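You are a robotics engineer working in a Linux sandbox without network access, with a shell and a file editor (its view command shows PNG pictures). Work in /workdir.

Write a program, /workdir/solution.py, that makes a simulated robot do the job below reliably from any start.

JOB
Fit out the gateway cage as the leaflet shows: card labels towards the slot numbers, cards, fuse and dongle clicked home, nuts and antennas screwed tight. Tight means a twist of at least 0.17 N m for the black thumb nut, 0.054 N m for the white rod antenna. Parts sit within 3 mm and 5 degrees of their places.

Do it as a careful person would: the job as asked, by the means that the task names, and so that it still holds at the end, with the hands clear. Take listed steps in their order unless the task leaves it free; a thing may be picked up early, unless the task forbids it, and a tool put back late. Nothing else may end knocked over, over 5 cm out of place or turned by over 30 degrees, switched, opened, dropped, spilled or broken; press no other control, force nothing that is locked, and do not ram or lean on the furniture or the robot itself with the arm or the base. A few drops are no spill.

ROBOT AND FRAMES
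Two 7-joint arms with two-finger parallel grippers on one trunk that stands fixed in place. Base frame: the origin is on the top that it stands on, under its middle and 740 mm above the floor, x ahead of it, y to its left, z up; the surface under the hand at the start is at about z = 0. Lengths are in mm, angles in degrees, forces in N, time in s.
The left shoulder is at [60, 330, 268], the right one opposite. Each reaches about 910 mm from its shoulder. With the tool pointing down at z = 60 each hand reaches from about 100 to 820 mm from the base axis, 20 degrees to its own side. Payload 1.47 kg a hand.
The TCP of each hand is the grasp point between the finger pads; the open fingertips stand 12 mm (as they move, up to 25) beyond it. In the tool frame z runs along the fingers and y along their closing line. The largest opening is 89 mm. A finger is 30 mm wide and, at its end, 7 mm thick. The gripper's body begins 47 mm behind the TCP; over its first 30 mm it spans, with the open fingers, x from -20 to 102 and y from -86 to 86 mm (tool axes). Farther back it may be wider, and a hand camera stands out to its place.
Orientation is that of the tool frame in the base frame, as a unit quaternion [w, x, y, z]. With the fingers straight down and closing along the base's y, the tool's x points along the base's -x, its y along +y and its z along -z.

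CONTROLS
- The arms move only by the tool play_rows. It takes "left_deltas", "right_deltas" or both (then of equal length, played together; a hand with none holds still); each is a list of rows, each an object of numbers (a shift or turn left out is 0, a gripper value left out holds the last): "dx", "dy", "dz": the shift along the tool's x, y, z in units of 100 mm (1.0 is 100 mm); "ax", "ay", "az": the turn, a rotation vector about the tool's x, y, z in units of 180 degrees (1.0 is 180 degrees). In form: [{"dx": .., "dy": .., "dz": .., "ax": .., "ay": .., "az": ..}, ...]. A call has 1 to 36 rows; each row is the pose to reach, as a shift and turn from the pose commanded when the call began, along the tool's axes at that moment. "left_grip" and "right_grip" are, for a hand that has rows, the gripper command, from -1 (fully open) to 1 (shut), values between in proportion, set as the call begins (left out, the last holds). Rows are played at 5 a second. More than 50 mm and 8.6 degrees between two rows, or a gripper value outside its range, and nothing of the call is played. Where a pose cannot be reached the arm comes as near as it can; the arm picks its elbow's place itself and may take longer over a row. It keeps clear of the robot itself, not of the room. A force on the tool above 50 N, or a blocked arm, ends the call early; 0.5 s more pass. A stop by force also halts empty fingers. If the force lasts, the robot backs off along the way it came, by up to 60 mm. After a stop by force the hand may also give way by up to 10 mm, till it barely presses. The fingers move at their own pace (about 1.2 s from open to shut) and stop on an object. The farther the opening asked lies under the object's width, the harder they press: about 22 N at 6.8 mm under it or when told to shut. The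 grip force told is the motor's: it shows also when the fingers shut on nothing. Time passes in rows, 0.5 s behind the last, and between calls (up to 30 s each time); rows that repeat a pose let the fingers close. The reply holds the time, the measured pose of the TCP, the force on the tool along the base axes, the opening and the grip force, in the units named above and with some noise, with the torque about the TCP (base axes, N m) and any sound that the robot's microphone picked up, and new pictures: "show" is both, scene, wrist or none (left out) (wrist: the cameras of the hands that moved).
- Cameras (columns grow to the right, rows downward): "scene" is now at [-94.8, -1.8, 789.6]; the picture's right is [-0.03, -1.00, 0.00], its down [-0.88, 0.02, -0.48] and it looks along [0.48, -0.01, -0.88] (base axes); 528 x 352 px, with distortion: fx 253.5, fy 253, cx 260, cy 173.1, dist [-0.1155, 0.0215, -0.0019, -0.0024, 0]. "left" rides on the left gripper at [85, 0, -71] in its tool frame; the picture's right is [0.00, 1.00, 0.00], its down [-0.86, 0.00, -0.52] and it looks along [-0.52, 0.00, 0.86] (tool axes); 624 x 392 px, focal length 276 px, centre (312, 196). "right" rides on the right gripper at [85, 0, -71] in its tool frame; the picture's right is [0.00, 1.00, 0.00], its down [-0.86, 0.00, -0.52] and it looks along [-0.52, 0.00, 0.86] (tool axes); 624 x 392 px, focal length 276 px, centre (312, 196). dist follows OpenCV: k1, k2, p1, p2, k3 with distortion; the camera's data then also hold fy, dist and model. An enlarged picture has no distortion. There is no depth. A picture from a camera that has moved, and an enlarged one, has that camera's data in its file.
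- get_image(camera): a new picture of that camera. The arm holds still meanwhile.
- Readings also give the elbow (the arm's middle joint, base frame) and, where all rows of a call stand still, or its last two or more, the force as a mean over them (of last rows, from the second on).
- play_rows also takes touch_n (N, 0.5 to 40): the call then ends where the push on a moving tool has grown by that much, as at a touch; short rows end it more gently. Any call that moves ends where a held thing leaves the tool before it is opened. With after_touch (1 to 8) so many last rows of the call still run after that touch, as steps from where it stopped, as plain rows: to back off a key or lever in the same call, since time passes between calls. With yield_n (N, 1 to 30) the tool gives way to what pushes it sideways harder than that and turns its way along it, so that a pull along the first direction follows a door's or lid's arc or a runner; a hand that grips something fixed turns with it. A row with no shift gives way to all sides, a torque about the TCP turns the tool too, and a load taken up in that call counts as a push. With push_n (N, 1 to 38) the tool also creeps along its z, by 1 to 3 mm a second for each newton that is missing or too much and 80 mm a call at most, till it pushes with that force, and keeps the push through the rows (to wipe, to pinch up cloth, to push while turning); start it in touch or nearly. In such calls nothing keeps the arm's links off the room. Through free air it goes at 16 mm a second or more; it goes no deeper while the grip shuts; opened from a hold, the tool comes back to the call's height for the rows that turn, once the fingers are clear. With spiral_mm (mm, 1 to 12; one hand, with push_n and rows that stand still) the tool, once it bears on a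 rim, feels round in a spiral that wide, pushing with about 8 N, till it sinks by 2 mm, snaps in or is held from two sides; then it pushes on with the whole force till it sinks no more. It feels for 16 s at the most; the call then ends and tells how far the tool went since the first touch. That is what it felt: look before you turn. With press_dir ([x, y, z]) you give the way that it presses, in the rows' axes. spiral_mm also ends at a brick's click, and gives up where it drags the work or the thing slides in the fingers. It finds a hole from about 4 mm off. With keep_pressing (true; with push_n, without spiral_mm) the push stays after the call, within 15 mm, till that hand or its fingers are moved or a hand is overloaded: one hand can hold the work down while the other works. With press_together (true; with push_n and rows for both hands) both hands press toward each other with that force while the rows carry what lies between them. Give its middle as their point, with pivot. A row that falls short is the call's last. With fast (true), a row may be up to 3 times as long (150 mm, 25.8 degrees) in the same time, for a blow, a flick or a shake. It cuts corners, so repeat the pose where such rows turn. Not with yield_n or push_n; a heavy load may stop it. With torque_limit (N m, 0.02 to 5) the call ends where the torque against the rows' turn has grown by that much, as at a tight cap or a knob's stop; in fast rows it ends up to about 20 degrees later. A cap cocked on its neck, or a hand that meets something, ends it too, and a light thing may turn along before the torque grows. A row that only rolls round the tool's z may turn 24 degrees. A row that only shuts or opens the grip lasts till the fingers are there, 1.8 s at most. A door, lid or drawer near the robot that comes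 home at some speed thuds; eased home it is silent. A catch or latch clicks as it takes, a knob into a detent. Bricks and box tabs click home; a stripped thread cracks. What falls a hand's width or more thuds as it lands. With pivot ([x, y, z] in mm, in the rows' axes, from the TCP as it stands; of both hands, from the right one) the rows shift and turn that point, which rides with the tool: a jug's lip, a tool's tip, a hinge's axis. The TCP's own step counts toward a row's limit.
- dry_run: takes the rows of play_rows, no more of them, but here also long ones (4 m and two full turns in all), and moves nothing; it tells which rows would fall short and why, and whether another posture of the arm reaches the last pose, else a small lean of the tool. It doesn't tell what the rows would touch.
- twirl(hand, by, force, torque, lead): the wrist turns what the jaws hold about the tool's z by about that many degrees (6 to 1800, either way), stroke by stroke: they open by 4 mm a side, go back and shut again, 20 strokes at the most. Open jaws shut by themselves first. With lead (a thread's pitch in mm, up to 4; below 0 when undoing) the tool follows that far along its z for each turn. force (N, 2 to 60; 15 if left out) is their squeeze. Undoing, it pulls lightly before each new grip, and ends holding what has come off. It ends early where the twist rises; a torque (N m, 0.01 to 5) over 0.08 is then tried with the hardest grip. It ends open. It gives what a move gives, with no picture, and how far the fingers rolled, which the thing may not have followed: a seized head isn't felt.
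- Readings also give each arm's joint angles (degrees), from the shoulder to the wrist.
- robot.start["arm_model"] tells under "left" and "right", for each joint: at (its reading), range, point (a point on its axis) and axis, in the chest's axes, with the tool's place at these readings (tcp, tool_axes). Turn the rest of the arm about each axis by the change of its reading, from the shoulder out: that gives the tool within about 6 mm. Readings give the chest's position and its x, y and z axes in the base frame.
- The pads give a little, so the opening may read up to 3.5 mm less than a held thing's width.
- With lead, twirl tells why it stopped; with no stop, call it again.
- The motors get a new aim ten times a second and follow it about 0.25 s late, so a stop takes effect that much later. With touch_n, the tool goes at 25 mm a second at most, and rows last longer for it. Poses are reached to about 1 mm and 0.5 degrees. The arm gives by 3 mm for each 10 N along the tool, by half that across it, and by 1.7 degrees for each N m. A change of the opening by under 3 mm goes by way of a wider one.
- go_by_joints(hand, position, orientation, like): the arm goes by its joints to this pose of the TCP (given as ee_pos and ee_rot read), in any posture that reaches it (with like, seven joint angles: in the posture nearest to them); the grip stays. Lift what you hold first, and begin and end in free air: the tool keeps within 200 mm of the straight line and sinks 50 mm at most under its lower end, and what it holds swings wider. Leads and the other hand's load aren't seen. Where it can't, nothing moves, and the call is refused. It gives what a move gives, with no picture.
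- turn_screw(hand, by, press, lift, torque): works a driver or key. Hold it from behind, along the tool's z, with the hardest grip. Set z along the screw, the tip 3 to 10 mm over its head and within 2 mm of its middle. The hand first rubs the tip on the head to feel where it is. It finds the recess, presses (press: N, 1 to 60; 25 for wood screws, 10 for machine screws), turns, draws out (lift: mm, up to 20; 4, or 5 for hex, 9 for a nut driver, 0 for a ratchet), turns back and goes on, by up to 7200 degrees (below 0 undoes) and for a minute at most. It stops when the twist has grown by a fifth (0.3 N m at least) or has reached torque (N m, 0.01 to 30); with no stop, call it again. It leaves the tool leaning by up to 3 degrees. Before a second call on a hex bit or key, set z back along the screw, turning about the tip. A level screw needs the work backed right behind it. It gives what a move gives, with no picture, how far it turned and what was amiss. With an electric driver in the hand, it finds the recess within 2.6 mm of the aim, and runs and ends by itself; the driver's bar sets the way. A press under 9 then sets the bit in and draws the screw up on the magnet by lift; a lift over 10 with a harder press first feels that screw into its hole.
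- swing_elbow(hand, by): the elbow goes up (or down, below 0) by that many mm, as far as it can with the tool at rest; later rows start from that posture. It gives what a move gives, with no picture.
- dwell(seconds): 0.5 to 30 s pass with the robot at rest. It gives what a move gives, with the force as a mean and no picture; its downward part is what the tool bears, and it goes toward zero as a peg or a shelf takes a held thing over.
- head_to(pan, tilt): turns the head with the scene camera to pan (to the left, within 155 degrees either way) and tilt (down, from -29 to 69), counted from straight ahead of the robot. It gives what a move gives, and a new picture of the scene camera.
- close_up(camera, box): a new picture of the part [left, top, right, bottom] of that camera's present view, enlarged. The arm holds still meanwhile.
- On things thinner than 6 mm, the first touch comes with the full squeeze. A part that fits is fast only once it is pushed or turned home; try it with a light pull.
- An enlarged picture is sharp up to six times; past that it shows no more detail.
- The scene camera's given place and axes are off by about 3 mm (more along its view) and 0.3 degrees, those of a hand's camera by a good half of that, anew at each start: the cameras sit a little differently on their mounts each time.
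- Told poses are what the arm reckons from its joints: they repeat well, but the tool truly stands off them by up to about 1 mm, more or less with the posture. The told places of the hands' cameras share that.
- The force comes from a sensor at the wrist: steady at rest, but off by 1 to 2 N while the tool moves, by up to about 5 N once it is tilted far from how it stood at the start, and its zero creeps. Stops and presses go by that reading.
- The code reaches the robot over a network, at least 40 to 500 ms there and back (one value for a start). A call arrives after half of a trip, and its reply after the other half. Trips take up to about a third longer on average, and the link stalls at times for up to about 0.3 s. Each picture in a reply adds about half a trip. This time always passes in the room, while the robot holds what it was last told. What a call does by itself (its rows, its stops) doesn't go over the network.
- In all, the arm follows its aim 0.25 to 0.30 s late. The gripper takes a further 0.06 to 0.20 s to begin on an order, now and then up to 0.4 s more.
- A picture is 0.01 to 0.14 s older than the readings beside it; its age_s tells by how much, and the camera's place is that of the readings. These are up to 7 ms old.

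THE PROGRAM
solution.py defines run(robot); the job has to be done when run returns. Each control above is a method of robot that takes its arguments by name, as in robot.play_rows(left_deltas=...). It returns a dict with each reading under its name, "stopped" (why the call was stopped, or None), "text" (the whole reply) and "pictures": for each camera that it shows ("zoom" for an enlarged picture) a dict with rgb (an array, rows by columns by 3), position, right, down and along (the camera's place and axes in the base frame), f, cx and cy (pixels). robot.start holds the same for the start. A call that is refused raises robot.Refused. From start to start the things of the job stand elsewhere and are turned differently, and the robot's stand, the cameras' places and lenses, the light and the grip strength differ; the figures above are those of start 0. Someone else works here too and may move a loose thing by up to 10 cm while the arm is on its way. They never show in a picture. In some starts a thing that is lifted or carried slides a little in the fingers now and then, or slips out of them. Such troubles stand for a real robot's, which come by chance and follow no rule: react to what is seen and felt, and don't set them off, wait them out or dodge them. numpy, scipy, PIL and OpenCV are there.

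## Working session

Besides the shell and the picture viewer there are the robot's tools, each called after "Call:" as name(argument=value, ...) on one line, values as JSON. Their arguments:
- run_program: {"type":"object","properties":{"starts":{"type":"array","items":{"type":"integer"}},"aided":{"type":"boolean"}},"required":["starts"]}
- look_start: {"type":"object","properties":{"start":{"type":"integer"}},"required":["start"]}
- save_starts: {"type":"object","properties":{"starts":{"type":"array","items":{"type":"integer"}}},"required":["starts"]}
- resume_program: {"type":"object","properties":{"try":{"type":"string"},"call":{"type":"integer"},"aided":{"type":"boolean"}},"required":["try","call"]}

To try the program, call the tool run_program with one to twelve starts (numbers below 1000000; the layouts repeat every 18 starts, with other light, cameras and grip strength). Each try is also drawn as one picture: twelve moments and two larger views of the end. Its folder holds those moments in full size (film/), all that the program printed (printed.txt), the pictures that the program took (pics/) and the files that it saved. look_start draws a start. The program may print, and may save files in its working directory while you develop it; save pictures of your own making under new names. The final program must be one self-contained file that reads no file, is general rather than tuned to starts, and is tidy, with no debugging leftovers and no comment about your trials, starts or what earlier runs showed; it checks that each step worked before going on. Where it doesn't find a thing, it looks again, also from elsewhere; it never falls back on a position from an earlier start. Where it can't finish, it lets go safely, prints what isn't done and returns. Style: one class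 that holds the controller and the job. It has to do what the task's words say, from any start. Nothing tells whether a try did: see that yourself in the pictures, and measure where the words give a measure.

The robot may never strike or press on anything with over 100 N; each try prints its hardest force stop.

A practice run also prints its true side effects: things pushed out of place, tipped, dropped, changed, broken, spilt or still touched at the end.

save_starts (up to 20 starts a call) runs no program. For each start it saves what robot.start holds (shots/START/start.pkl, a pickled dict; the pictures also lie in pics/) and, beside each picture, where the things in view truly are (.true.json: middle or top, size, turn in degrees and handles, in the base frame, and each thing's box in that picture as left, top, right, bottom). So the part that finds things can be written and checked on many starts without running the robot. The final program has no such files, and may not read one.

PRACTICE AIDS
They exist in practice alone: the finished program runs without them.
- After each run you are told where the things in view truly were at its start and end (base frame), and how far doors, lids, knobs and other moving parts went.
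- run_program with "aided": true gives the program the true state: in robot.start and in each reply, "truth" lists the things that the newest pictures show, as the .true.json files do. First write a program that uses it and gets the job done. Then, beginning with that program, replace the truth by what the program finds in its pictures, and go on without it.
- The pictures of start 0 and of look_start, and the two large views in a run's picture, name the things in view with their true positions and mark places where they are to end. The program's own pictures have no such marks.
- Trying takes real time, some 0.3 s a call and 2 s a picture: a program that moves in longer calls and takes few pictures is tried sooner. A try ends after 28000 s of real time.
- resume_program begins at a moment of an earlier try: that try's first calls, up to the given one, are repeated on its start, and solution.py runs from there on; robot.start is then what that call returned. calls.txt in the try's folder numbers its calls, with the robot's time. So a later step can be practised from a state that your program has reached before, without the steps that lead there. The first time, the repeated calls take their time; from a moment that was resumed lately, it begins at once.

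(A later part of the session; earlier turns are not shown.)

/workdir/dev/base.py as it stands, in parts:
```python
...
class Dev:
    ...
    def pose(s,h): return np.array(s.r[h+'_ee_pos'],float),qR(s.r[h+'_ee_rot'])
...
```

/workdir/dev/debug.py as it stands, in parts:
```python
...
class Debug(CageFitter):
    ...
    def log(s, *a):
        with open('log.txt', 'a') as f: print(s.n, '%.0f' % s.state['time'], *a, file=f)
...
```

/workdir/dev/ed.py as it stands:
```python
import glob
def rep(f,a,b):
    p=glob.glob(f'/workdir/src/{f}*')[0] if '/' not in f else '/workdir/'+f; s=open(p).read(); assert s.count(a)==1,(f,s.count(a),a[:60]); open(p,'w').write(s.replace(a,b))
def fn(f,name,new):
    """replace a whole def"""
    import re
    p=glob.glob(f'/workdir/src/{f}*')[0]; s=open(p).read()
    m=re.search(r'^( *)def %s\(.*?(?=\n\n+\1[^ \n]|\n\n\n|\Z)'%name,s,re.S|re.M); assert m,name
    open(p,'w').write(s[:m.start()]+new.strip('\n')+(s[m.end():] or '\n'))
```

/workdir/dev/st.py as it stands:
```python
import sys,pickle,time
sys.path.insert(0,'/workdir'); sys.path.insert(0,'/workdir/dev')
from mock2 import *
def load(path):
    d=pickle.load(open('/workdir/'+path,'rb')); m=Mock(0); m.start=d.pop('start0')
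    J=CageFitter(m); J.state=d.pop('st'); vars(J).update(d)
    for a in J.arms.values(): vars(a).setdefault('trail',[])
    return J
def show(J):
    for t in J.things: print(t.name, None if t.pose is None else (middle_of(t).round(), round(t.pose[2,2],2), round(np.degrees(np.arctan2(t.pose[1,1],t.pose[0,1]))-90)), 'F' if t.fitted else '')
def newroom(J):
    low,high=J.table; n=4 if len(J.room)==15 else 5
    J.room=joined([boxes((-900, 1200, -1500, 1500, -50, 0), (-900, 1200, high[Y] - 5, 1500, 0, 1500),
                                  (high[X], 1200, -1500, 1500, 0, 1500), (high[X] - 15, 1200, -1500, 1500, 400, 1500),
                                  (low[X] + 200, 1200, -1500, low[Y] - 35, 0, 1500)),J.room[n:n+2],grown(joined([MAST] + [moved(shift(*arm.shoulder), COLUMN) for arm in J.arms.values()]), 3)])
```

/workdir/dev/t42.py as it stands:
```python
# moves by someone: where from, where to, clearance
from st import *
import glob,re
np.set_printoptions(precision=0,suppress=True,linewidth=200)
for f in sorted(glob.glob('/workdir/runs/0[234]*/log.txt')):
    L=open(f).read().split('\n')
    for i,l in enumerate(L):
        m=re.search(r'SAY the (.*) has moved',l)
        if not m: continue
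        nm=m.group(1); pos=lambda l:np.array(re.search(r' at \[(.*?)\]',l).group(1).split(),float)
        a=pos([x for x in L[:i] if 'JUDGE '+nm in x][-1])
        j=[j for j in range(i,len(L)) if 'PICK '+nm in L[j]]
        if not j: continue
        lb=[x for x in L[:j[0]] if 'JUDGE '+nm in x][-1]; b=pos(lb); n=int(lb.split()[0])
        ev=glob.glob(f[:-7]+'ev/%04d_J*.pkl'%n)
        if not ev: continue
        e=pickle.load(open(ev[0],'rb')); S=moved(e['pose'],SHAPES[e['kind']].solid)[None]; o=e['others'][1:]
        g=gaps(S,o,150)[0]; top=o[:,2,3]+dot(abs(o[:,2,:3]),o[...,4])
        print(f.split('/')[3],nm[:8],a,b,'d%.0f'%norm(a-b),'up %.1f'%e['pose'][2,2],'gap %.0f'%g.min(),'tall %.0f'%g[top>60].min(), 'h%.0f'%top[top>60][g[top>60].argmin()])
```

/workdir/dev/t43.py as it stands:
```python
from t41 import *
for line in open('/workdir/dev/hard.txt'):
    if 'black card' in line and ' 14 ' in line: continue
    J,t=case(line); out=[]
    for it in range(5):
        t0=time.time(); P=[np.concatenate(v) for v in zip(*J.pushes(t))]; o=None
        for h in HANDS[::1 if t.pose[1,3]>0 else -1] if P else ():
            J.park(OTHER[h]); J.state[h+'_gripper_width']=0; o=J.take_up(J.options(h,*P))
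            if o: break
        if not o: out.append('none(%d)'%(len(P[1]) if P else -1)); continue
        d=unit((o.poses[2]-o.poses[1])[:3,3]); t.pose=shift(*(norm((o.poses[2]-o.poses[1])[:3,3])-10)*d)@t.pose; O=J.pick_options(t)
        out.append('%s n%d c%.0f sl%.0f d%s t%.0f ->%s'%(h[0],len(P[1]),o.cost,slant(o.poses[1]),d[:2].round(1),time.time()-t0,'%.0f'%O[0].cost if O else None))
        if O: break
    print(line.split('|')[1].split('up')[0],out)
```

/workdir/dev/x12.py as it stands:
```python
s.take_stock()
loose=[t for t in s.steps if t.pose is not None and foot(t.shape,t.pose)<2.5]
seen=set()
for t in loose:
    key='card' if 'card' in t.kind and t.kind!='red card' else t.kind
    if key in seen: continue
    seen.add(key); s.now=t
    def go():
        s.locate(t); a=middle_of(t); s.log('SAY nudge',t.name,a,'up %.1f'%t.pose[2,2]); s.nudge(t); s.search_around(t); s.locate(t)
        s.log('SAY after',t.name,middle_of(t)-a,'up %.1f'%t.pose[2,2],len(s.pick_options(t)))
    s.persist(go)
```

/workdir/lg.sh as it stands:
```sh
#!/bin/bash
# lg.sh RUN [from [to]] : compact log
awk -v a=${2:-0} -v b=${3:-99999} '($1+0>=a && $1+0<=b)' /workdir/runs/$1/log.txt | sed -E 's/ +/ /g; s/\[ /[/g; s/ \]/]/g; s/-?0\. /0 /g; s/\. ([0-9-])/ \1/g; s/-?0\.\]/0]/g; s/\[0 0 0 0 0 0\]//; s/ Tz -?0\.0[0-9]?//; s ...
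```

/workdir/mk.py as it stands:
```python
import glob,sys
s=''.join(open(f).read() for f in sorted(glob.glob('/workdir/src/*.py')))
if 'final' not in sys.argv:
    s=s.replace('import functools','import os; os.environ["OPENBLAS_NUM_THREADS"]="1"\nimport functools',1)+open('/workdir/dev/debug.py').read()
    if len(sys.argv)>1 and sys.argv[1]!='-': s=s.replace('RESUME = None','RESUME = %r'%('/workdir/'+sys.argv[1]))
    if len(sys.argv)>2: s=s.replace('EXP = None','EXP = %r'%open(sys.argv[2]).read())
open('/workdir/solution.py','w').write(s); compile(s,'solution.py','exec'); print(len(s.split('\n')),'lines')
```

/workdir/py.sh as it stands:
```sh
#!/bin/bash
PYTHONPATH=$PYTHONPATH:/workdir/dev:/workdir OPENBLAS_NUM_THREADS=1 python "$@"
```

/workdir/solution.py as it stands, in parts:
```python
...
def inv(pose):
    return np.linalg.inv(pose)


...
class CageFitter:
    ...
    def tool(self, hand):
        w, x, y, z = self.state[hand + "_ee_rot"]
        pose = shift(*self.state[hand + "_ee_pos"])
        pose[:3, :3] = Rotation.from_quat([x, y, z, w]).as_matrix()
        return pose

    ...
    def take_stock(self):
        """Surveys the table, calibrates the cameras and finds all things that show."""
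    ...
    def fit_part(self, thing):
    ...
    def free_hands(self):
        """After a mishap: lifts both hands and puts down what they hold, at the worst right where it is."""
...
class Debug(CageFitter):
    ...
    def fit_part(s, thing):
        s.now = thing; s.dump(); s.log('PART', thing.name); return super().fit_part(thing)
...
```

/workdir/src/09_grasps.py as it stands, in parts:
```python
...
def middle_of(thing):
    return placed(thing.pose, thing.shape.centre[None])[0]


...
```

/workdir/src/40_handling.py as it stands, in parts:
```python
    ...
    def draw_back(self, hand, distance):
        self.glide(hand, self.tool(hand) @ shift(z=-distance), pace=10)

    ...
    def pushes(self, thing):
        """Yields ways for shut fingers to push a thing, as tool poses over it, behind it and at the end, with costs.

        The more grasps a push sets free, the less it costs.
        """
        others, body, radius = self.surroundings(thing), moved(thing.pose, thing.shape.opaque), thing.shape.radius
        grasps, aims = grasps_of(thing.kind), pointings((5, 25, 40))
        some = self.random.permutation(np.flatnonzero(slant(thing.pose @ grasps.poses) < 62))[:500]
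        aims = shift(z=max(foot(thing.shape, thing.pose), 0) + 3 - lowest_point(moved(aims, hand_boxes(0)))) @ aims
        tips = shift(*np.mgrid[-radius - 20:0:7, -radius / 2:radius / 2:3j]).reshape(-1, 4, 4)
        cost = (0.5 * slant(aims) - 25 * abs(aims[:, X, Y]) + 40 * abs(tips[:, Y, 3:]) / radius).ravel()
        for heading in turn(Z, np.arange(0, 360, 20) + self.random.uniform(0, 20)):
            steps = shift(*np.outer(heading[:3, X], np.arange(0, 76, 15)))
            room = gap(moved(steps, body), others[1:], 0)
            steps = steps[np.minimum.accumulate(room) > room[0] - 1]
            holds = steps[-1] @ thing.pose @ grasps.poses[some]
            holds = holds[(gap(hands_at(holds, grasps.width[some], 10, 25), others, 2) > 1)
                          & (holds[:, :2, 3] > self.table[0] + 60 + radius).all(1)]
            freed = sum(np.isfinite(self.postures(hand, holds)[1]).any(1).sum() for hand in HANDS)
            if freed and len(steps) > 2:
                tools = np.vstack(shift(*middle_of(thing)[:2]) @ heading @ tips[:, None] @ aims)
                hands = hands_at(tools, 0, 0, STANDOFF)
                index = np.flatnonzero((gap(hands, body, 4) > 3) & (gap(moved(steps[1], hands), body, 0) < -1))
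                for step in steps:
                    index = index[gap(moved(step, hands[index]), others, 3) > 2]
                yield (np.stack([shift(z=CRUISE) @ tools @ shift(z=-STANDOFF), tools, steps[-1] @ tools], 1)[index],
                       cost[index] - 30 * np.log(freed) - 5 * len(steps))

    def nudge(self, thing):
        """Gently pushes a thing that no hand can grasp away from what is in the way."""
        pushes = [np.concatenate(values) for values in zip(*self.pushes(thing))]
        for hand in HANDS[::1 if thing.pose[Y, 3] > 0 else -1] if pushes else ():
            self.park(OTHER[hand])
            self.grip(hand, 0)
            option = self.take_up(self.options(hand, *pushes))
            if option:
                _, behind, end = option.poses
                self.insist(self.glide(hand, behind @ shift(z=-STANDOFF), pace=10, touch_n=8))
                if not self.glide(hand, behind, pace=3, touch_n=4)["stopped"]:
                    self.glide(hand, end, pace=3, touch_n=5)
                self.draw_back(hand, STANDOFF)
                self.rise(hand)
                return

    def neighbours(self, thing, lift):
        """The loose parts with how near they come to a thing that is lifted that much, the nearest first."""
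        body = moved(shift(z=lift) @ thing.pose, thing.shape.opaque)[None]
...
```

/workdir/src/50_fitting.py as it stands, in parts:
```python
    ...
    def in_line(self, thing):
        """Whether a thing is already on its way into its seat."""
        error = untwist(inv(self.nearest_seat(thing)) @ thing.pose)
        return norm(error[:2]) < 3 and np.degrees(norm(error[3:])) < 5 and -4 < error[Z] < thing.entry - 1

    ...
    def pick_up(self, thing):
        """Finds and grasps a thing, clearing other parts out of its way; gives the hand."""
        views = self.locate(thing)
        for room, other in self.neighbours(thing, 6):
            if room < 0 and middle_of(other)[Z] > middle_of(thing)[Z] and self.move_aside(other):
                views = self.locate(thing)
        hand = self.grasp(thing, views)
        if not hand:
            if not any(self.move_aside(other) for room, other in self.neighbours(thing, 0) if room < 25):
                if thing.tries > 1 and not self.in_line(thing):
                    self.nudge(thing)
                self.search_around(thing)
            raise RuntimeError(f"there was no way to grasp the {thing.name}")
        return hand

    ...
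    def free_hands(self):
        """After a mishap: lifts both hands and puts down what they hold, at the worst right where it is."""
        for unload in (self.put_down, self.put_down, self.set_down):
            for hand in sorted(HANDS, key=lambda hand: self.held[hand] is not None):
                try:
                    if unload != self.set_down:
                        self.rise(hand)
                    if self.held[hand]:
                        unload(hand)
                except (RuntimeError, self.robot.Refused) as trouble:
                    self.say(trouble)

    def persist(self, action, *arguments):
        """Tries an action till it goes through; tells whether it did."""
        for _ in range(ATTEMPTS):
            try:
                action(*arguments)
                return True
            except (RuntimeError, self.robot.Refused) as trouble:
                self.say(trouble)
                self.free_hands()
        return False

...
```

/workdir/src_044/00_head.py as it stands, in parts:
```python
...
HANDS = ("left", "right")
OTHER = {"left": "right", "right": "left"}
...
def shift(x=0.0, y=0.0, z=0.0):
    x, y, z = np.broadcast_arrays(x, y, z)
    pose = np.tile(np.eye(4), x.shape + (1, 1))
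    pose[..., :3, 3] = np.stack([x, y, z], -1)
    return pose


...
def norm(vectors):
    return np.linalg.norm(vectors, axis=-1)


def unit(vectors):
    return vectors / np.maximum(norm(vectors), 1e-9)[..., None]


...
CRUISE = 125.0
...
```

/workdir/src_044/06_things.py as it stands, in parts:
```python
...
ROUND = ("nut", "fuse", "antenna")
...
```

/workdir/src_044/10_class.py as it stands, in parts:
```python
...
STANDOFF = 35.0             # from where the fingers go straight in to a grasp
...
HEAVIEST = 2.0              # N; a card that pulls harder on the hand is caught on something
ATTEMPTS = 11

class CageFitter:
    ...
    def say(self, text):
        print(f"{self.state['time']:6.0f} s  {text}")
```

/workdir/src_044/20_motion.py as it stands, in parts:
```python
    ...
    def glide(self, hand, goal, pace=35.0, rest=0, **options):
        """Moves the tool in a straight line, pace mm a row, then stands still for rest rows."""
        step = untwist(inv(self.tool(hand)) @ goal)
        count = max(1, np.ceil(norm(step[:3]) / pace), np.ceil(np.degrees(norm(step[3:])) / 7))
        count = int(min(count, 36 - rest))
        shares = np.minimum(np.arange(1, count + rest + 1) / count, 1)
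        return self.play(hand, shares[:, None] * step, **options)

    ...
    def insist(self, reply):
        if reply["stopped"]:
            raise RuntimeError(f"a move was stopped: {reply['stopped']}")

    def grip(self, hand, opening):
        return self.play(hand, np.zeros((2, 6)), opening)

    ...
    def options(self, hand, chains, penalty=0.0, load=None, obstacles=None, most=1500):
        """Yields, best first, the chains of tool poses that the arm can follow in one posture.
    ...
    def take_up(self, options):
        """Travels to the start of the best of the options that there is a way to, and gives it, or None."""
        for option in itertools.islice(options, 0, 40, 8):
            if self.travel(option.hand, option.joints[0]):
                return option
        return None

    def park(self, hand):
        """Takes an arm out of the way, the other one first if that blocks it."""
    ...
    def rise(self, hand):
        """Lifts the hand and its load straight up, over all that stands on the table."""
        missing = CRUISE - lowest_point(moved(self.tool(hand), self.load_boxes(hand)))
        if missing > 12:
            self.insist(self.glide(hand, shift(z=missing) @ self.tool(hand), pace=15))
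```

```bash
cd /workdir && for r in 045_start1 045_start8; do W=170 ./lg.sh $r | grep -E "SAY|touch_n: [45]"; done
```

```text
173 264 SAY nudge fan [490.3 -218.4 44.1] up 1.0
177 280 r [0.5 0.3 35 -0.1 0 0.2] {touch_n: 4} @ [510.3 -309.8 27.5] F [-0.5 0.7 0.3] w 0.0 20.2
178 286 r [-52.9 52.9 4.6 0 0 -0.4] {touch_n: 5} @ [494.7 -236.5 27.1] F [-0.3 0.4 0.5] w 0.0 20.0
204 314 SAY after fan [-44 30.8 -27.6] up 0.0 80
210 321 SAY nudge green card of slot 2 [201.7 -284.5 7.2] up 0.2
238 361 SAY after green card of slot 2 [0.2 -0.4 -0.1] up 0.2 80
245 368 SAY nudge red card of slot 1 [458.1 -47 11.4] up -0.0
250 384 r [0.5 0.8 35.5 0 0 -0.1] {touch_n: 4} @ [503.4 -116.8 27.] F [-0.4 0.1 0.6] w 0.0 19.9
251 387 r [20.7 21.1 -2.1 0 0 -0.1] {touch_n: 5} @ [487.9 -90.9 27.9] F [-0.4 0 0.4] w 0.0 20.3
285 428 SAY after red card of slot 1 [-9.8 8 0.5] up -0.0 80
291 435 SAY nudge nut 1 [179.5 -31 8.1] up 1.0
295 450 r [0.2 -0.6 35.4 0 0.2 0.3] {touch_n: 4} @ [168.3 2.1 26.6] F [-0.4 0.1 0.5] w 0.0 20.1
296 452 r [-0.6 68.1 31 0.2 -0.6 0] {touch_n: 5} @ [171.7 -6.8 27.9] F [-0.6 0.5 0.7] w 0.0 19.4 | row 5 (right hand): TOUCH 
332 504 SAY after nut 1 [0.9 -4.5 0] up 1.0 80
340 518 SAY nudge fuse [358.9 -300.3 6.9] up 0.0
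345 535 r [0.1 0.9 34.7 -0.1 -0.1 -0.2] {touch_n: 4} @ [338.3 -305.6 31.3] F [-0.7 0.5 0.6] w 0.0 20.4
346 537 r [0.5 -30.4 0.1 -0.1 0.3 0.4] {touch_n: 5} @ [348.5 -308.6 31.8] F [-0.8 0.6 0.6] w 0.0 19.8 | row 6 (right hand): TOUCH 
374 572 SAY after fuse [5.6 -0.9 0.5] up 0.0 192
173 323 SAY nudge green card of slot 2 [593 217.3 8.] up 0.2
181 348 l [-0.4 -0.2 35.6 0.3 -0.1 -0.1] {touch_n: 4} @ [651.6 190.9 28.3] F [-0.9 -0.6 -0.9] w 0.0 21.3
182 354 l [-0.3 -60.1 0.1 -0.1 -0.3 -0.1] {touch_n: 5} @ [597.4 217.4 28.2] F [-0.3 -0.8 -0.7] w 0.0 21.0
203 385 SAY after green card of slot 2 [-42.4 20.3 -0.3] up 0.2 80
210 397 SAY nudge nut 1 [158.3 195.1 8.8] up 1.0
214 416 l [0.6 1 34.4 0.1 0.1 -0.2] {touch_n: 4} @ [194 193.9 31.] F [-1.1 -0.1 -0.8] w 0.0 21.0 Tz -0.11
215 422 l [-0.6 75.1 -0.4 -0.4 0.3 0.2] {touch_n: 5} @ [125.6 163.3 32.1] F [0.2 -0.2 0.5] w 0.0 21.8 Tz -0.11
242 461 SAY after nut 1 [-57 -14.8 -0.2] up 1.0 105
249 476 SAY nudge fuse [513.3 -427.2 7.] up 0.0
253 490 r [-0.1 0.1 35.7 0 -0.1 0] {touch_n: 4} @ [515.7 -401.9 26.8] F [0.6 -0.6 0.3] w 0.0 23.0
254 493 r [-0.1 74.8 -1.2 0 0 0] {touch_n: 5} @ [515.9 -420.5 30.4] F [1.1 -0.2 2.4] w 0.0 22.3 | row 8 (right hand): TOUCH 
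281 529 SAY after fuse [0.3 -8.6 0.1] up 0.0 283
```

```bash
cd /workdir && cat > /tmp/e.py <<'E'
from ed import *
fn('40','nudge','''    def nudge(self, thing):
        """Pushes a thing clear of what is in the way, in short rising prods that don't jam it against the mat."""
        pushes = [np.concatenate(values) for values in zip(*self.pushes(thing))]
        for hand in HANDS[::1 if thing.pose[Y, 3] > 0 else -1] if pushes else ():
            self.park(OTHER[hand])
            self.grip(hand, 0)
            option = self.take_up(self.options(hand, *pushes))
            if option:
                _, behind, end = option.poses
                way = (end - behind)[:2, 3]
                self.insist(self.glide(hand, behind @ shift(z=-STANDOFF), pace=10, touch_n=8))
                for done, (ahead, up) in itertools.product(np.arange(0, norm(way) - 6, 5), ((0, 0), (8, 4))):
                    if self.glide(hand, shift(*(done + ahead) * unit(way), up) @ behind, pace=3, touch_n=5)["stopped"]:
                        break
                self.draw_back(hand, STANDOFF)
                self.rise(hand)
                return
''')
rep('50','if thing.tries > 1 and not self.in_line(thing):','if thing.tries > 1 and middle_of(thing)[Z] < 30:')
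E
./py.sh /tmp/e.py; sed -i "s/    if key in seen: continue/    if key in seen or key=='fan': continue/" dev/x12.py; python mk.py - dev/x12.py
```

```text
2159 lines
```

Call:
run_program(starts=[1,8], aided=true)

```text
start 1: the program ran to its end; ended at 553 s after 375 calls; force stops 0; side effects: none; picture: runs/046_start1/film.png
truly, at the start (base frame, mm): gateway cage middle [336.0, -160.0, 51.0], turned -90.0 degrees; white dust filter middle [408.0, -521.0, 48.0], turned -90.0 degrees; fan cassette middle [491.0, -219.0, 44.0], turned -32.0 degrees; lock bar middle [264.0, 125.0, 16.0], turned -90.0 degrees; red supply card middle [458.0, -47.0, 12.0], turned -130.0 degrees; green input card middle [202.0, -285.0, 8.0], turned -81.0 degrees; yellow radio card middle [414.0, 311.0, 10.0], turned 92.0 degrees; black logic card middle [233.0, -561.0, 15.0], turned -81.0 degrees; green input card middle [109.0, 124.0, 8.0], turned -25.0 degrees; blue network card middle [408.0, 45.0, 48.0], turned -90.0 degrees; orange radio card middle [408.0, 125.0, 48.0], turned -90.0 degrees; black thumb nut middle [231.0, -38.0, 9.0], turned 138.0 degrees; black thumb nut middle [180.0, -31.0, 9.0], turned -22.0 degrees; brown fuse carrier middle [359.0, -300.0, 7.0], turned 178.0 degrees; purple licence dongle middle [286.0, -470.0, 26.0], turned -90.0 degrees; white rod antenna middle [286.0, -365.0, 36.0], turned -90.0 degrees
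truly, at the end (base frame, mm): gateway cage middle [336.0, -160.0, 51.0], turned -90.0 degrees; white dust filter middle [408.0, -521.0, 48.0], turned -90.0 degrees; fan cassette middle [491.0, -219.0, 44.0], turned -32.0 degrees; lock bar middle [264.0, 125.0, 16.0], turned -90.0 degrees; red supply card middle [450.0, -38.0, 12.0], turned -133.0 degrees; green input card middle [202.0, -285.0, 8.0], turned -81.0 degrees; yellow radio card middle [414.0, 311.0, 10.0], turned 92.0 degrees; black logic card middle [233.0, -561.0, 15.0], turned -81.0 degrees; green input card middle [109.0, 124.0, 8.0], turned -25.0 degrees; blue network card middle [408.0, 45.0, 48.0], turned -90.0 degrees; orange radio card middle [408.0, 125.0, 48.0], turned -90.0 degrees; black thumb nut middle [231.0, -38.0, 9.0], turned 138.0 degrees; black thumb nut middle [177.0, -8.0, 9.0], turned -15.0 degrees; brown fuse carrier middle [364.0, -300.0, 7.0], turned 0.0 degrees; purple licence dongle middle [286.0, -470.0, 26.0], turned -90.0 degrees; white rod antenna middle [286.0, -365.0, 36.0], turned -90.0 degrees

start 8: the program ran to its end; ended at 532 s after 298 calls; force stops 0; side effects: none; picture: runs/046_start8/film.png
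truly, at the start (base frame, mm): gateway cage middle [319.0, -71.0, 51.0], turned 79.0 degrees; white dust filter middle [416.0, -416.0, 48.0], turned -90.0 degrees; fan cassette middle [416.0, -360.0, 48.0], turned -90.0 degrees; lock bar middle [264.0, 225.0, 16.0], turned -90.0 degrees; red supply card middle [408.0, 185.0, 48.0], turned -90.0 degrees; green input card middle [290.0, -297.0, 19.0], turned 2.0 degrees; yellow radio card middle [327.0, 159.0, 42.0], turned 176.0 degrees; black logic card middle [263.0, -504.0, 15.0], turned -90.0 degrees; green input card middle [593.0, 217.0, 8.0], turned 5.0 degrees; blue network card middle [408.0, 145.0, 48.0], turned -90.0 degrees; orange radio card middle [408.0, 225.0, 48.0], turned -90.0 degrees; black thumb nut middle [158.0, 195.0, 9.0], turned 145.0 degrees; black thumb nut middle [440.0, 79.0, 9.0], turned 145.0 degrees; brown fuse carrier middle [513.0, -428.0, 7.0], turned 92.0 degrees; purple licence dongle middle [294.0, -364.0, 26.0], turned -90.0 degrees; white rod antenna middle [329.0, -257.0, 10.0], turned -88.0 degrees
truly, at the end (base frame, mm): gateway cage middle [319.0, -71.0, 51.0], turned 79.0 degrees; white dust filter middle [416.0, -416.0, 48.0], turned -90.0 degrees; fan cassette middle [416.0, -360.0, 48.0], turned -90.0 degrees; lock bar middle [264.0, 225.0, 16.0], turned -90.0 degrees; red supply card middle [408.0, 185.0, 48.0], turned -90.0 degrees; green input card middle [290.0, -297.0, 19.0], turned 2.0 degrees; yellow radio card middle [327.0, 159.0, 42.0], turned 176.0 degrees; black logic card middle [263.0, -504.0, 15.0], turned -90.0 degrees; green input card middle [542.0, 186.0, 8.0], turned -5.0 degrees; blue network card middle [408.0, 145.0, 48.0], turned -90.0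 degrees; orange radio card middle [408.0, 225.0, 48.0], turned -90.0 degrees; black thumb nut middle [145.0, 193.0, 9.0], turned 146.0 degrees; black thumb nut middle [440.0, 79.0, 9.0], turned 145.0 degrees; brown fuse carrier middle [513.0, -428.0, 7.0], turned 91.0 degrees; purple licence dongle middle [294.0, -364.0, 26.0], turned -90.0 degrees; white rod antenna middle [329.0, -257.0, 10.0], turned -88.0 degrees
```

```bash
cd /workdir && for r in 046_start1 046_start8; do W=170 ./lg.sh $r | grep -E "SAY|touch_n: [45]" | sed 's/{touch_n: 5} //; s/ w 0.0 [0-9.]*//' | awk '/nudge (nut|fuse)/{p=1} /nudge (green|red)/{p=0} p'; done
```

```text
275 401 SAY nudge nut 1 [179.8 -31.5 8.4] up 1.0
279 419 r [0 0.4 34.6 0.2 0 0.1] @ [183.9 -60.8 27.6] F [-0.3 0.2 0.6]
280 420 r [-0.4 -6.2 -7.2 0.2 0 0.1] @ [182.4 -52.1 31.5] F [-0.1 0.1 0.4]
281 421 r [0 1.2 5 -0.2 -0.2 -0.2] @ [182.1 -55.8 27.5] F [-0.3 0.2 0.7]
282 423 r [0.7 -6 -7.2 0.1 0 -0.1] @ [182.3 -46.4 31.7] F [-0.3 0 1.]
283 424 r [-0.6 1.7 5.4 0.1 0 -0.1] @ [182 -49.8 27.2] F [-0.6 0.4 0.6]
284 425 r [0.1 -5 -7.1 0.1 0 -0.1] @ [181 -43.1 31.9] F [-0.6 0.2 0.5]
285 426 r [0.3 0.3 5 -0.6 0 -0.1] @ [181.7 -45.9 26.8] F [-0.5 0.2 0.7]
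286 427 r [0 -5.8 -7.9 0.2 0 0.4] @ [180.2 -36.7 32.1] F [-0.3 -0.4 1.4]
287 428 r [0.3 1.4 5.8 0.1 0 -0.1] @ [181.6 -40.7 27.5] F [-0.3 0.2 0.6]
288 430 r [-0.6 -5.9 -7.2 0.1 0.1 -0.2] @ [179.5 -32.3 31.3] F [-0.4 -0.3 0.9]
289 431 r [0.5 1.3 4.8 0.1 0 -0.1] @ [180.5 -36.1 27.3] F [-0.4 -0.1 0.5]
290 432 r [-0.1 -6.2 -7.4 -0.3 -0.1 0] @ [179.5 -27.2 31.9] F [-0.3 0 0.7]
291 434 r [-0.2 1.1 5.4 0.1 0.1 0.2] @ [179 -26.9 32.] F [-0.4 0.4 0.6] | row 2 (right hand): TOUCH 
328 488 SAY after nut 1 [-3.4 23.5 0] up 1.0 80
335 503 SAY nudge fuse [358.8 -300.3 7.1] up 0.0
339 517 r [0 -1.3 35.1 0.2 -0.2 -0.1] @ [340.6 -309.8 31.] F [-0.6 0.3 0.8]
340 518 r [-1.3 -7.7 -3.9 -0.1 0.2 0.2] @ [348.4 -310.4 35.5] F [-1.1 0.3 1.]
341 519 r [1.8 3.1 4 -0.1 0.2 0.2] @ [345.2 -310.9 30.6] F [-0.9 0.5 0.9]
342 520 r [-2.5 -8 -3.9 0 -0.3 -0.5] @ [353.2 -309.7 35.4] F [-0.9 0.6 1.1]
343 522 r [2.4 2.9 3.6 0 0.2 0] @ [353.2 -309.8 35.1] F [-0.9 0.5 1.2] | row 2 (right hand): TOUCH 
375 553 SAY after fuse [5.6 0.3 0.3] up 0.0 188
215 379 SAY nudge nut 1 [158.4 195.2 8.7] up 1.0
219 399 l [-0.5 -0.5 35.3 0.2 0 0] @ [193.5 189.6 31.2] F [-0.8 -0.4 -0.8]
220 401 l [-2.1 8.3 -3.4 -0.1 0 -0.3] @ [185.4 186.5 35.7] F [-1 -0.1 -0.8] Tz -0.1
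221 402 l [2.7 -3.3 3.7 -0.2 0.2 0.3] @ [189.2 187.6 31.3] F [-0.8 -0.2 -0.7]
222 404 l [-2.7 8.7 -2.8 0.1 -0.1 0] @ [179.5 185.5 34.6] F [-0.7 -0.5 -0.7]
223 405 l [2.4 -4.3 2.5 -0.2 -0.1 -0.5] @ [185 186.6 31.3] F [-1 -0.2 -0.7] Tz -0.11
224 406 l [-2.6 9.4 -2.9 0.1 -0.1 0] @ [175.5 184 35.] F [-0.8 -0.5 -0.8]
225 408 l [2.4 -3.5 3 -0.2 0.1 0.3] @ [178.6 184.4 31.8] F [-0.9 -0.4 -0.7] Tz -0.1
226 409 l [-2.5 7.6 -2.2 0.3 0.2 -0.2] @ [171.2 183 34.6] F [-1 -0.2 -0.7] Tz -0.1
227 410 l [2.3 -2.9 2.6 0 -0.2 0] @ [174 183.7 31.] F [-0.6 -0.1 -0.3]
228 412 l [-2.7 7.9 -3.2 -0.2 0.1 0.3] @ [167.2 182 35.9] F [-0.5 -0.5 0.2] Tz -0.1
229 413 l [3.2 -2 3.5 0 -0.3 0] @ [166.8 182.2 34.5] F [-0.9 -0.2 -0.7] Tz -0.1 | row 2 (left hand): TOUCH 
256 455 SAY after nut 1 [-13.2 -2 -0.1] up 1.0 120
263 472 SAY nudge fuse [513 -427.3 6.5] up 0.0
267 488 r [-0.2 -0.3 35.2 -0.1 -0.1 0] @ [516.5 -402.4 28.4] F [0.2 -0.2 0.4]
268 490 r [-0.2 7.5 -3.6 -0.1 0 0] @ [516.2 -410.1 31.4] F [0.4 -0.2 0.7]
269 491 r [0.2 -3.2 3.4 -0.1 -0.1 0] @ [516.3 -406.7 28.] F [0.3 -0.3 -0.1]
270 492 r [-0.3 8.3 -4 0.3 0.3 0] @ [515.7 -415.4 33.] F [0.6 -0.1 0.2]
271 494 r [0.6 -3.5 5 -0.1 -0.1 0] @ [516.1 -411.7 29.5] F [0.7 0.2 1.3] | row 3 (right hand): TOUCH 
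298 532 SAY after fuse [0 -0.3 0.7] up -0.0 280
```

```bash
cd /workdir && cat > /tmp/e.py <<'E'
from ed import *
rep('40','''itertools.product(np.arange(0, norm(way) - 6, 5), ((0, 0), (8, 4))):''','''itertools.product(np.arange(0, norm(way) - 14, 7), PROD):''')
rep('10','''ATTEMPTS = 11''','''PROD = ((0, 0), (5, 0), (15, 7), (7, 7))  # the round that a pushing fingertip makes: how far ahead and up
ATTEMPTS = 11''')
E
./py.sh /tmp/e.py; sed -i "s/key=='fan'/key in ('fan','red card')/" dev/x12.py; python mk.py - dev/x12.py
```

```text
2160 lines
```

Call:
run_program(starts=[1,8], aided=true)

```text
start 1: the program ran to its end; ended at 553 s after 380 calls; force stops 0; side effects: none; picture: runs/047_start1/film.png
truly, at the start (base frame, mm): gateway cage middle [336.0, -160.0, 51.0], turned -90.0 degrees; white dust filter middle [408.0, -521.0, 48.0], turned -90.0 degrees; fan cassette middle [491.0, -219.0, 44.0], turned -32.0 degrees; lock bar middle [264.0, 125.0, 16.0], turned -90.0 degrees; red supply card middle [458.0, -47.0, 12.0], turned -130.0 degrees; green input card middle [202.0, -285.0, 8.0], turned -81.0 degrees; yellow radio card middle [414.0, 311.0, 10.0], turned 92.0 degrees; black logic card middle [233.0, -561.0, 15.0], turned -81.0 degrees; green input card middle [109.0, 124.0, 8.0], turned -25.0 degrees; blue network card middle [408.0, 45.0, 48.0], turned -90.0 degrees; orange radio card middle [408.0, 125.0, 48.0], turned -90.0 degrees; black thumb nut middle [231.0, -38.0, 9.0], turned 138.0 degrees; black thumb nut middle [180.0, -31.0, 9.0], turned -22.0 degrees; brown fuse carrier middle [359.0, -300.0, 7.0], turned 178.0 degrees; purple licence dongle middle [286.0, -470.0, 26.0], turned -90.0 degrees; white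 rod antenna middle [286.0, -365.0, 36.0], turned -90.0 degrees
truly, at the end (base frame, mm): gateway cage middle [336.0, -160.0, 51.0], turned -90.0 degrees; fan cassette middle [491.0, -219.0, 44.0], turned -32.0 degrees; lock bar middle [264.0, 125.0, 16.0], turned -90.0 degrees; red supply card middle [458.0, -47.0, 12.0], turned -130.0 degrees; green input card middle [202.0, -285.0, 8.0], turned -81.0 degrees; yellow radio card middle [414.0, 311.0, 10.0], turned 92.0 degrees; green input card middle [141.0, 128.0, 8.0], turned -29.0 degrees; blue network card middle [408.0, 45.0, 48.0], turned -90.0 degrees; orange radio card middle [408.0, 125.0, 48.0], turned -90.0 degrees; black thumb nut middle [231.0, -38.0, 9.0], turned 138.0 degrees; black thumb nut middle [199.0, -90.0, 9.0], turned -5.0 degrees; brown fuse carrier middle [420.0, -298.0, 7.0], turned 4.0 degrees; white rod antenna middle [286.0, -365.0, 36.0], turned -90.0 degrees; white rod antenna middle [286.0, -415.0, 36.0], turned -90.0 degrees; gateway leaflet middle [643.0, -126.0, 133.0], turned -89.0 degrees; gateway fittings tray middle [356.0, -445.0, 17.0], turned -90.0 degrees

start 8: the program ran to its end; ended at 579 s after 331 calls; force stops 0; side effects: none; picture: runs/047_start8/film.png
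truly, at the start (base frame, mm): gateway cage middle [319.0, -71.0, 51.0], turned 79.0 degrees; white dust filter middle [416.0, -416.0, 48.0], turned -90.0 degrees; fan cassette middle [416.0, -360.0, 48.0], turned -90.0 degrees; lock bar middle [264.0, 225.0, 16.0], turned -90.0 degrees; red supply card middle [408.0, 185.0, 48.0], turned -90.0 degrees; green input card middle [290.0, -297.0, 19.0], turned 2.0 degrees; yellow radio card middle [327.0, 159.0, 42.0], turned 176.0 degrees; black logic card middle [263.0, -504.0, 15.0], turned -90.0 degrees; green input card middle [593.0, 217.0, 8.0], turned 5.0 degrees; blue network card middle [408.0, 145.0, 48.0], turned -90.0 degrees; orange radio card middle [408.0, 225.0, 48.0], turned -90.0 degrees; black thumb nut middle [158.0, 195.0, 9.0], turned 145.0 degrees; black thumb nut middle [440.0, 79.0, 9.0], turned 145.0 degrees; brown fuse carrier middle [513.0, -428.0, 7.0], turned 92.0 degrees; purple licence dongle middle [294.0, -364.0, 26.0], turned -90.0 degrees; white rod antenna middle [329.0, -257.0, 10.0], turned -88.0 degrees
truly, at the end (base frame, mm): gateway cage middle [319.0, -71.0, 51.0], turned 79.0 degrees; white dust filter middle [416.0, -416.0, 48.0], turned -90.0 degrees; fan cassette middle [416.0, -360.0, 48.0], turned -90.0 degrees; lock bar middle [264.0, 225.0, 16.0], turned -90.0 degrees; red supply card middle [408.0, 185.0, 48.0], turned -90.0 degrees; green input card middle [290.0, -297.0, 19.0], turned 2.0 degrees; yellow radio card middle [327.0, 159.0, 42.0], turned 176.0 degrees; black logic card middle [263.0, -504.0, 15.0], turned -90.0 degrees; green input card middle [544.0, 188.0, 8.0], turned -6.0 degrees; blue network card middle [408.0, 145.0, 48.0], turned -90.0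 degrees; orange radio card middle [408.0, 225.0, 48.0], turned -90.0 degrees; black thumb nut middle [107.0, 189.0, 9.0], turned 114.0 degrees; black thumb nut middle [440.0, 79.0, 9.0], turned 145.0 degrees; brown fuse carrier middle [513.0, -436.0, 7.0], turned 92.0 degrees; purple licence dongle middle [294.0, -364.0, 26.0], turned -90.0 degrees; white rod antenna middle [329.0, -257.0, 10.0], turned -88.0 degrees
```

```bash
cd /workdir && for r in 047_start1 047_start8; do W=170 ./lg.sh $r | grep -E "SAY|TOUCH" | sed 's/{touch_n: 5} //; s/ w 0.0 [0-9.]*//'; done;  W=170 ./lg.sh 047_start8 | grep -E "SAY|touch_n: [45]" | sed 's/{touch_n: 5} //; s/ w 0.0 [0-9.]*//' | awk '/nudge fuse/{p=1} p'
```

```text
171 257 SAY nudge green card of slot 2 [108.2 123.7 9.1] up 0.2
227 340 SAY after green card of slot 2 [31.8 3.8 -0.9] up 0.2 80
235 353 SAY nudge nut 1 [179.9 -31.2 8.4] up 1.0
308 457 SAY after nut 1 [19.7 -59.4 0.2] up 1.0 80
315 469 SAY nudge fuse [358.8 -300.3 7.1] up -0.0
380 553 SAY after fuse [61 3 -0.3] up -0.0 216
156 276 SAY nudge green card of slot 2 [592.9 217.3 8.1] up 0.2
215 377 SAY after green card of slot 2 [-48.4 -29.1 0] up 0.2 80
223 388 SAY nudge nut 1 [158.7 195.5 8.2] up 1.0
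288 500 SAY after nut 1 [-50.7 -6.7 0.2] up 1.0 147
295 518 SAY nudge fuse [513.4 -427.1 7.] up -0.0
305 544 r [-0.8 9.7 -5.4 0 -0.1 -0.2] @ [514.4 -420.9 32.1] F [0.4 -0.2 0.4] | row 4 (right hand): TOUCH 
331 578 SAY after fuse [0 -8.8 -0.1] up 0.0 280
295 518 SAY nudge fuse [513.4 -427.1 7.] up -0.0
299 535 r [-0.4 -0.5 34.6 0 0.1 -0.2] @ [514.2 -400.9 28.2] F [0.3 -0.2 0.2]
300 536 r [-0.6 5.5 0.2 0 0.1 -0.2] @ [514.2 -406.3 28.] F [0.5 0.1 0.4]
301 538 r [-0.8 10.2 -7 0 0.1 -0.2] @ [514.8 -417 35.1] F [0.5 0.3 0.7]
302 539 r [-0.1 -8.6 0.1 -0.1 -0.1 -0.2] @ [513.5 -407.7 34.8] F [0.2 -0.6 0.6]
303 540 r [1.2 0.8 6.7 0.1 0.1 0.3] @ [514.4 -408.8 28.] F [0.4 -0.2 0.4]
304 542 r [-0.3 4.6 0 0.1 0.1 0.3] @ [514.9 -413.7 29.6] F [0.8 0.4 2.9]
305 544 r [-0.8 9.7 -5.4 0 -0.1 -0.2] @ [514.4 -420.9 32.1] F [0.4 -0.2 0.4] | row 4 (right hand): TOUCH 
331 578 SAY after fuse [0 -8.8 -0.1] up 0.0 280
```

```bash
cd /workdir && cat > /tmp/e.py <<'E'
from ed import *
rep('40','''        The more grasps a push sets free, the less it costs.
''','''        The more grasps a push sets free, the less it costs; one that rolls the thing costs more.
''')
rep('40','''                yield (np.stack([shift(z=CRUISE) @ tools @ shift(z=-STANDOFF), tools, steps[-1] @ tools], 1)[index],
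                       cost[index] - 30 * np.log(freed) - 5 * len(steps))''','''                rolling = (thing.kind in ROUND) * abs(heading[:3, Y] @ thing.pose[:3, Z])
                yield (np.stack([shift(z=CRUISE) @ tools @ shift(z=-STANDOFF), tools, steps[-1] @ tools], 1)[index],
                       cost[index] + 60 * rolling - 30 * np.log(freed) - 5 * len(steps))''')
rep('50','''                except (RuntimeError, self.robot.Refused) as trouble:
                    self.say(trouble)

''','''                except Exception as trouble:
                    self.say(trouble)

''')
rep('50','''            except (RuntimeError, self.robot.Refused) as trouble:''','''            except Exception as trouble:''')
rep('50','''"""Tries an action till it goes through; tells whether it did."""''','''"""Tries an action till it goes through, freeing the hands whatever goes wrong; tells whether it did."""''')
E
./py.sh /tmp/e.py; python mk.py; ./py.sh dev/t43.py; sed -n '/def pick_up/,/def fit_part/p' src/50_fitting.py
```

```text
2161 lines
 1 12 fuse [ 398. -296.    7.]  ['r n1 c-75 sl25 d[ 1. -0.] t7 ->100']
 3 3 red card [ 435. -100.   16.]  ['r n172 c-168 sl25 d[0.5 0.9] t6 ->130']
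 8 12 fuse [ 438. -483.    7.]  ['r n138 c-104 sl25 d[-0.9 -0.3] t7 ->106']
 1 3 red card [455. -76.  12.]  ['r n28 c-136 sl25 d[ 0.6 -0.8] t3 ->180']
 1 12 fuse [ 429. -232.    7.]  ['r n44 c-86 sl25 d[0.5 0.9] t8 ->102']
 11 5 yellow card [600. 207.   8.]  ['none(0)', 'none(0)', 'none(0)', 'none(0)', 'none(0)']
    def pick_up(self, thing):
        """Finds and grasps a thing, clearing other parts out of its way; gives the hand."""
        views = self.locate(thing)
        for room, other in self.neighbours(thing, 6):
            if room < 0 and middle_of(other)[Z] > middle_of(thing)[Z] and self.move_aside(other):
                views = self.locate(thing)
        hand = self.grasp(thing, views)
        if not hand:
            if not any(self.move_aside(other) for room, other in self.neighbours(thing, 0) if room < 25):
                if thing.tries > 1 and middle_of(thing)[Z] < 30:
                    self.nudge(thing)
                self.search_around(thing)
            raise RuntimeError(f"there was no way to grasp the {thing.name}")
        return hand

    def fit_part(self, thing):
```

```bash
cd /workdir && sed -i "s/SAY the (.\*) has moved/SAY the (.*) slipped out/" dev/t42.py && ./py.sh dev/t42.py | cut -c1-110
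```

```text
020_start2 orange c [ 469. -109.    8.] [373. 214.  31.] d337 up -0.4 gap -0 tall 101 h76
020_start2 nut 2 [489. 301.   9.] [346.  -9.   8.] d341 up 1.0 gap 2 tall 21 h78
020_start5 fan [ 331. -408.   49.] [ 386. -354.   35.] d78 up 0.0 gap 1 tall 41 h64
020_start5 black ca [ 219. -349.   12.] [ 218. -350.   11.] d2 up 0.0 gap 1 tall 14 h64
020_start9 fan [ 148. -439.   44.] [ 151. -436.   44.] d4 up 1.0 gap 33 tall 48 h208
021_start0 yellow c [488. 351.  50.] [492. 360.  50.] d10 up 1.0 gap -2 tall 78 h76
021_start0 yellow c [492. 360.  50.] [530.  65.  77.] d299 up 1.0 gap -7 tall -7 h260
021_start10 green ca [405. 364.  12.] [407. 364.  12.] d2 up 0.1 gap 1 tall 150 h1500
021_start10 dongle [ 284. -370.   26.] [ 286. -373.   26.] d4 up 1.0 gap -0 tall 45 h66
021_start13 nut 1 [512. 361.   9.] [512. 362.   9.] d1 up 1.0 gap 16 tall 16 h260
021_start13 antenna  [286. -15.  35.] [286. -15.  35.] d0 up 1.0 gap -0 tall 122 h107
021_start14 green ca [397. 276.  49.] [397. 266.  51.] d10 up 1.0 gap -3 tall 16 h76
021_start14 black ca [458. -49.   8.] [460. -43.   8.] d6 up 0.2 gap 19 tall 19 h260
021_start9 yellow c [492. 252.  49.] [528. 180.  50.] d80 up 1.0 gap -2 tall 150 h1500
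021_start9 yellow c [527. 180.  50.] [567. 150.  52.] d50 up 1.0 gap 0 tall 116 h1500
021_start9 yellow c [568. 150.  52.] [574. 156.  56.] d10 up 1.0 gap -1 tall 107 h1500
021_start9 yellow c [574. 156.  56.] [684. 301.  63.] d182 up 0.9 gap -4 tall -4 h1500
021_start9 yellow c [684. 301.  62.] [464. 282.  65.] d222 up 0.8 gap -4 tall 150 h1500
021_start9 yellow c [464. 282.  65.] [626. 118.   8.] d237 up 0.2 gap 61 tall 61 h259
021_start9 yellow c [625. 119.   8.] [631. 110.   8.] d11 up 0.2 gap 54 tall 54 h259
029_start25 yellow c [ 315. -235.  185.] [484. -97.  15.] d277 up 0.2 gap 1 tall 1 h260
029_start25 antenna  [ 286. -165.   36.] [458.   2.   7.] d241 up -0.0 gap 35 tall 38 h78
029_start27 yellow c [492. 253.  50.] [429. 218.  52.] d72 up 1.0 gap -1 tall -1 h75
029_start27 orange c [626. 118.   9.] [523. 148.   8.] d107 up 0.2 gap 39 tall 71 h73
032_start39 green ca [535. 213.  11.] [538. 214.   8.] d5 up 0.2 gap 9 tall 65 h260
032_start39 antenna  [ 285. -414.   35.] [ 286. -415.   35.] d1 up 1.0 gap -0 tall 38 h64
032_start42 black ca [  41. -470.    9.] [  48. -471.    6.] d7 up 0.1 gap 14 tall 26 h211
032_start42 antenna  [ 236. -416.   35.] [ 271. -432.   10.] d46 up -0.0 gap 0 tall 73 h94
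032_start44 orange c [406. 224.  49.] [406. 227.  49.] d3 up 1.0 gap -4 tall 56 h76
032_start45 lock bar [263. 129.  17.] [264. 129.  16.] d1 up 1.0 gap 2 tall 49 h78
032_start49 antenna  [286. -14.  36.] [348.  96.  32.] d127 up 1.0 gap 13 tall 17 h78
032_start50 dongle [ 286. -370.   26.] [ 380. -189.    4.] d206 up 0.0 gap 15 tall 18 h78
032_start51 black ca [223.  38.   8.] [242. 132.  19.] d97 up -0.0 gap -7 tall 19 h78
034_start59 nut 1 [422. 187.  12.] [422. 187.  13.] d1 up 1.0 gap 0 tall 150 h1500
034_start63 green ca [406. 175.  48.] [407. 175.  48.] d1 up 1.0 gap -3 tall 150 h1500
034_start71 blue car [197. 177.  14.] [194. 189.  10.] d13 up 0.2 gap 2 tall 45 h211
034_start71 dongle [ 286. -470.   26.] [ 286. -470.   26.] d0 up 1.0 gap 1 tall 45 h66
038_start101 lock bar [201. 275.  20.] [260. 266.  17.] d59 up -0.1 gap 2 tall 61 h78
038_start83 lock bar [200. 274.  19.] [211. 273.  16.] d11 up 1.0 gap 3 tall 63 h78
038_start87 red card [148. 481.   8.] [149. 480.   8.] d1 up 0.2 gap 28 tall 40 h211
038_start87 antenna  [ 286. -114.   36.] [385.  -7.  32.] d147 up 1.0 gap 1 tall 1 h78
043_start0 nut 2 [29. 76.  8.] [178.   4.  10.] d165 up 0.1 gap 84 tall 86 h78
044_start141 green ca [ 195. -251.   12.] [ 197. -251.   11.] d3 up -0.0 gap 2 tall 52 h211
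044_start141 green ca [ 154. -190.    8.] [ 190. -216.   12.] d45 up 0.0 gap 0 tall 71 h211
044_start144 fan [ 397. -336.   48.] [ 397. -337.   48.] d1 up 1.0 gap -2 tall 28 h73
044_start144 lock bar [266. 230.  16.] [266. 230.  16.] d1 up 1.0 gap 2 tall 50 h78
044_start144 fuse [486. -75.  18.] [485. -76.  17.] d1 up 1.0 gap 33 tall 33 h278
```

```bash
cd /workdir && cat > dev/x13.py <<'E'
rng=np.random.default_rng(int(os.getcwd().split('start')[-1]))
orig=s.carry_over
drops={s.steps[k].name for k in list(rng.choice(9,2,replace=False))+list(9+rng.choice(7,3,replace=False))}
def carry_over(hand):
    t=s.held[hand].thing; p0=s.tool(hand)[:3,3]
    orig(hand)
    if t.name in drops:
        drops.discard(t.name)
        d=unit((p0-s.tool(hand)[:3,3])[:2])*rng.uniform(10,100)
        s.glide(hand, shift(*d)@s.tool(hand), pace=15, touch_n=8)
        held=s.held[hand]; s.log('SAY DROP',t.name,(inv(s.cage.pose)@s.tool(hand)@held.mount)[:3,3])
        s.held[hand]=None; s.grip(hand, held.width+12); s.held[hand]=held; s.grip(hand,0)
s.carry_over=carry_over
s.take_stock(); bad=0
for t in s.steps:
    for k in range(7):
        try: s.fit_part(t); s.say('the %s is fitted'%t.name); break
        except Exception as e:
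            s.say(e if isinstance(e,RuntimeError) else traceback.format_exc()); s.free_hands()
    else:
        s.say('GIVEN UP '+t.name); bad+=1
    if bad>1 or s.state['time']>4000: break
E
python mk.py - dev/x13.py
```

```text
2161 lines
```

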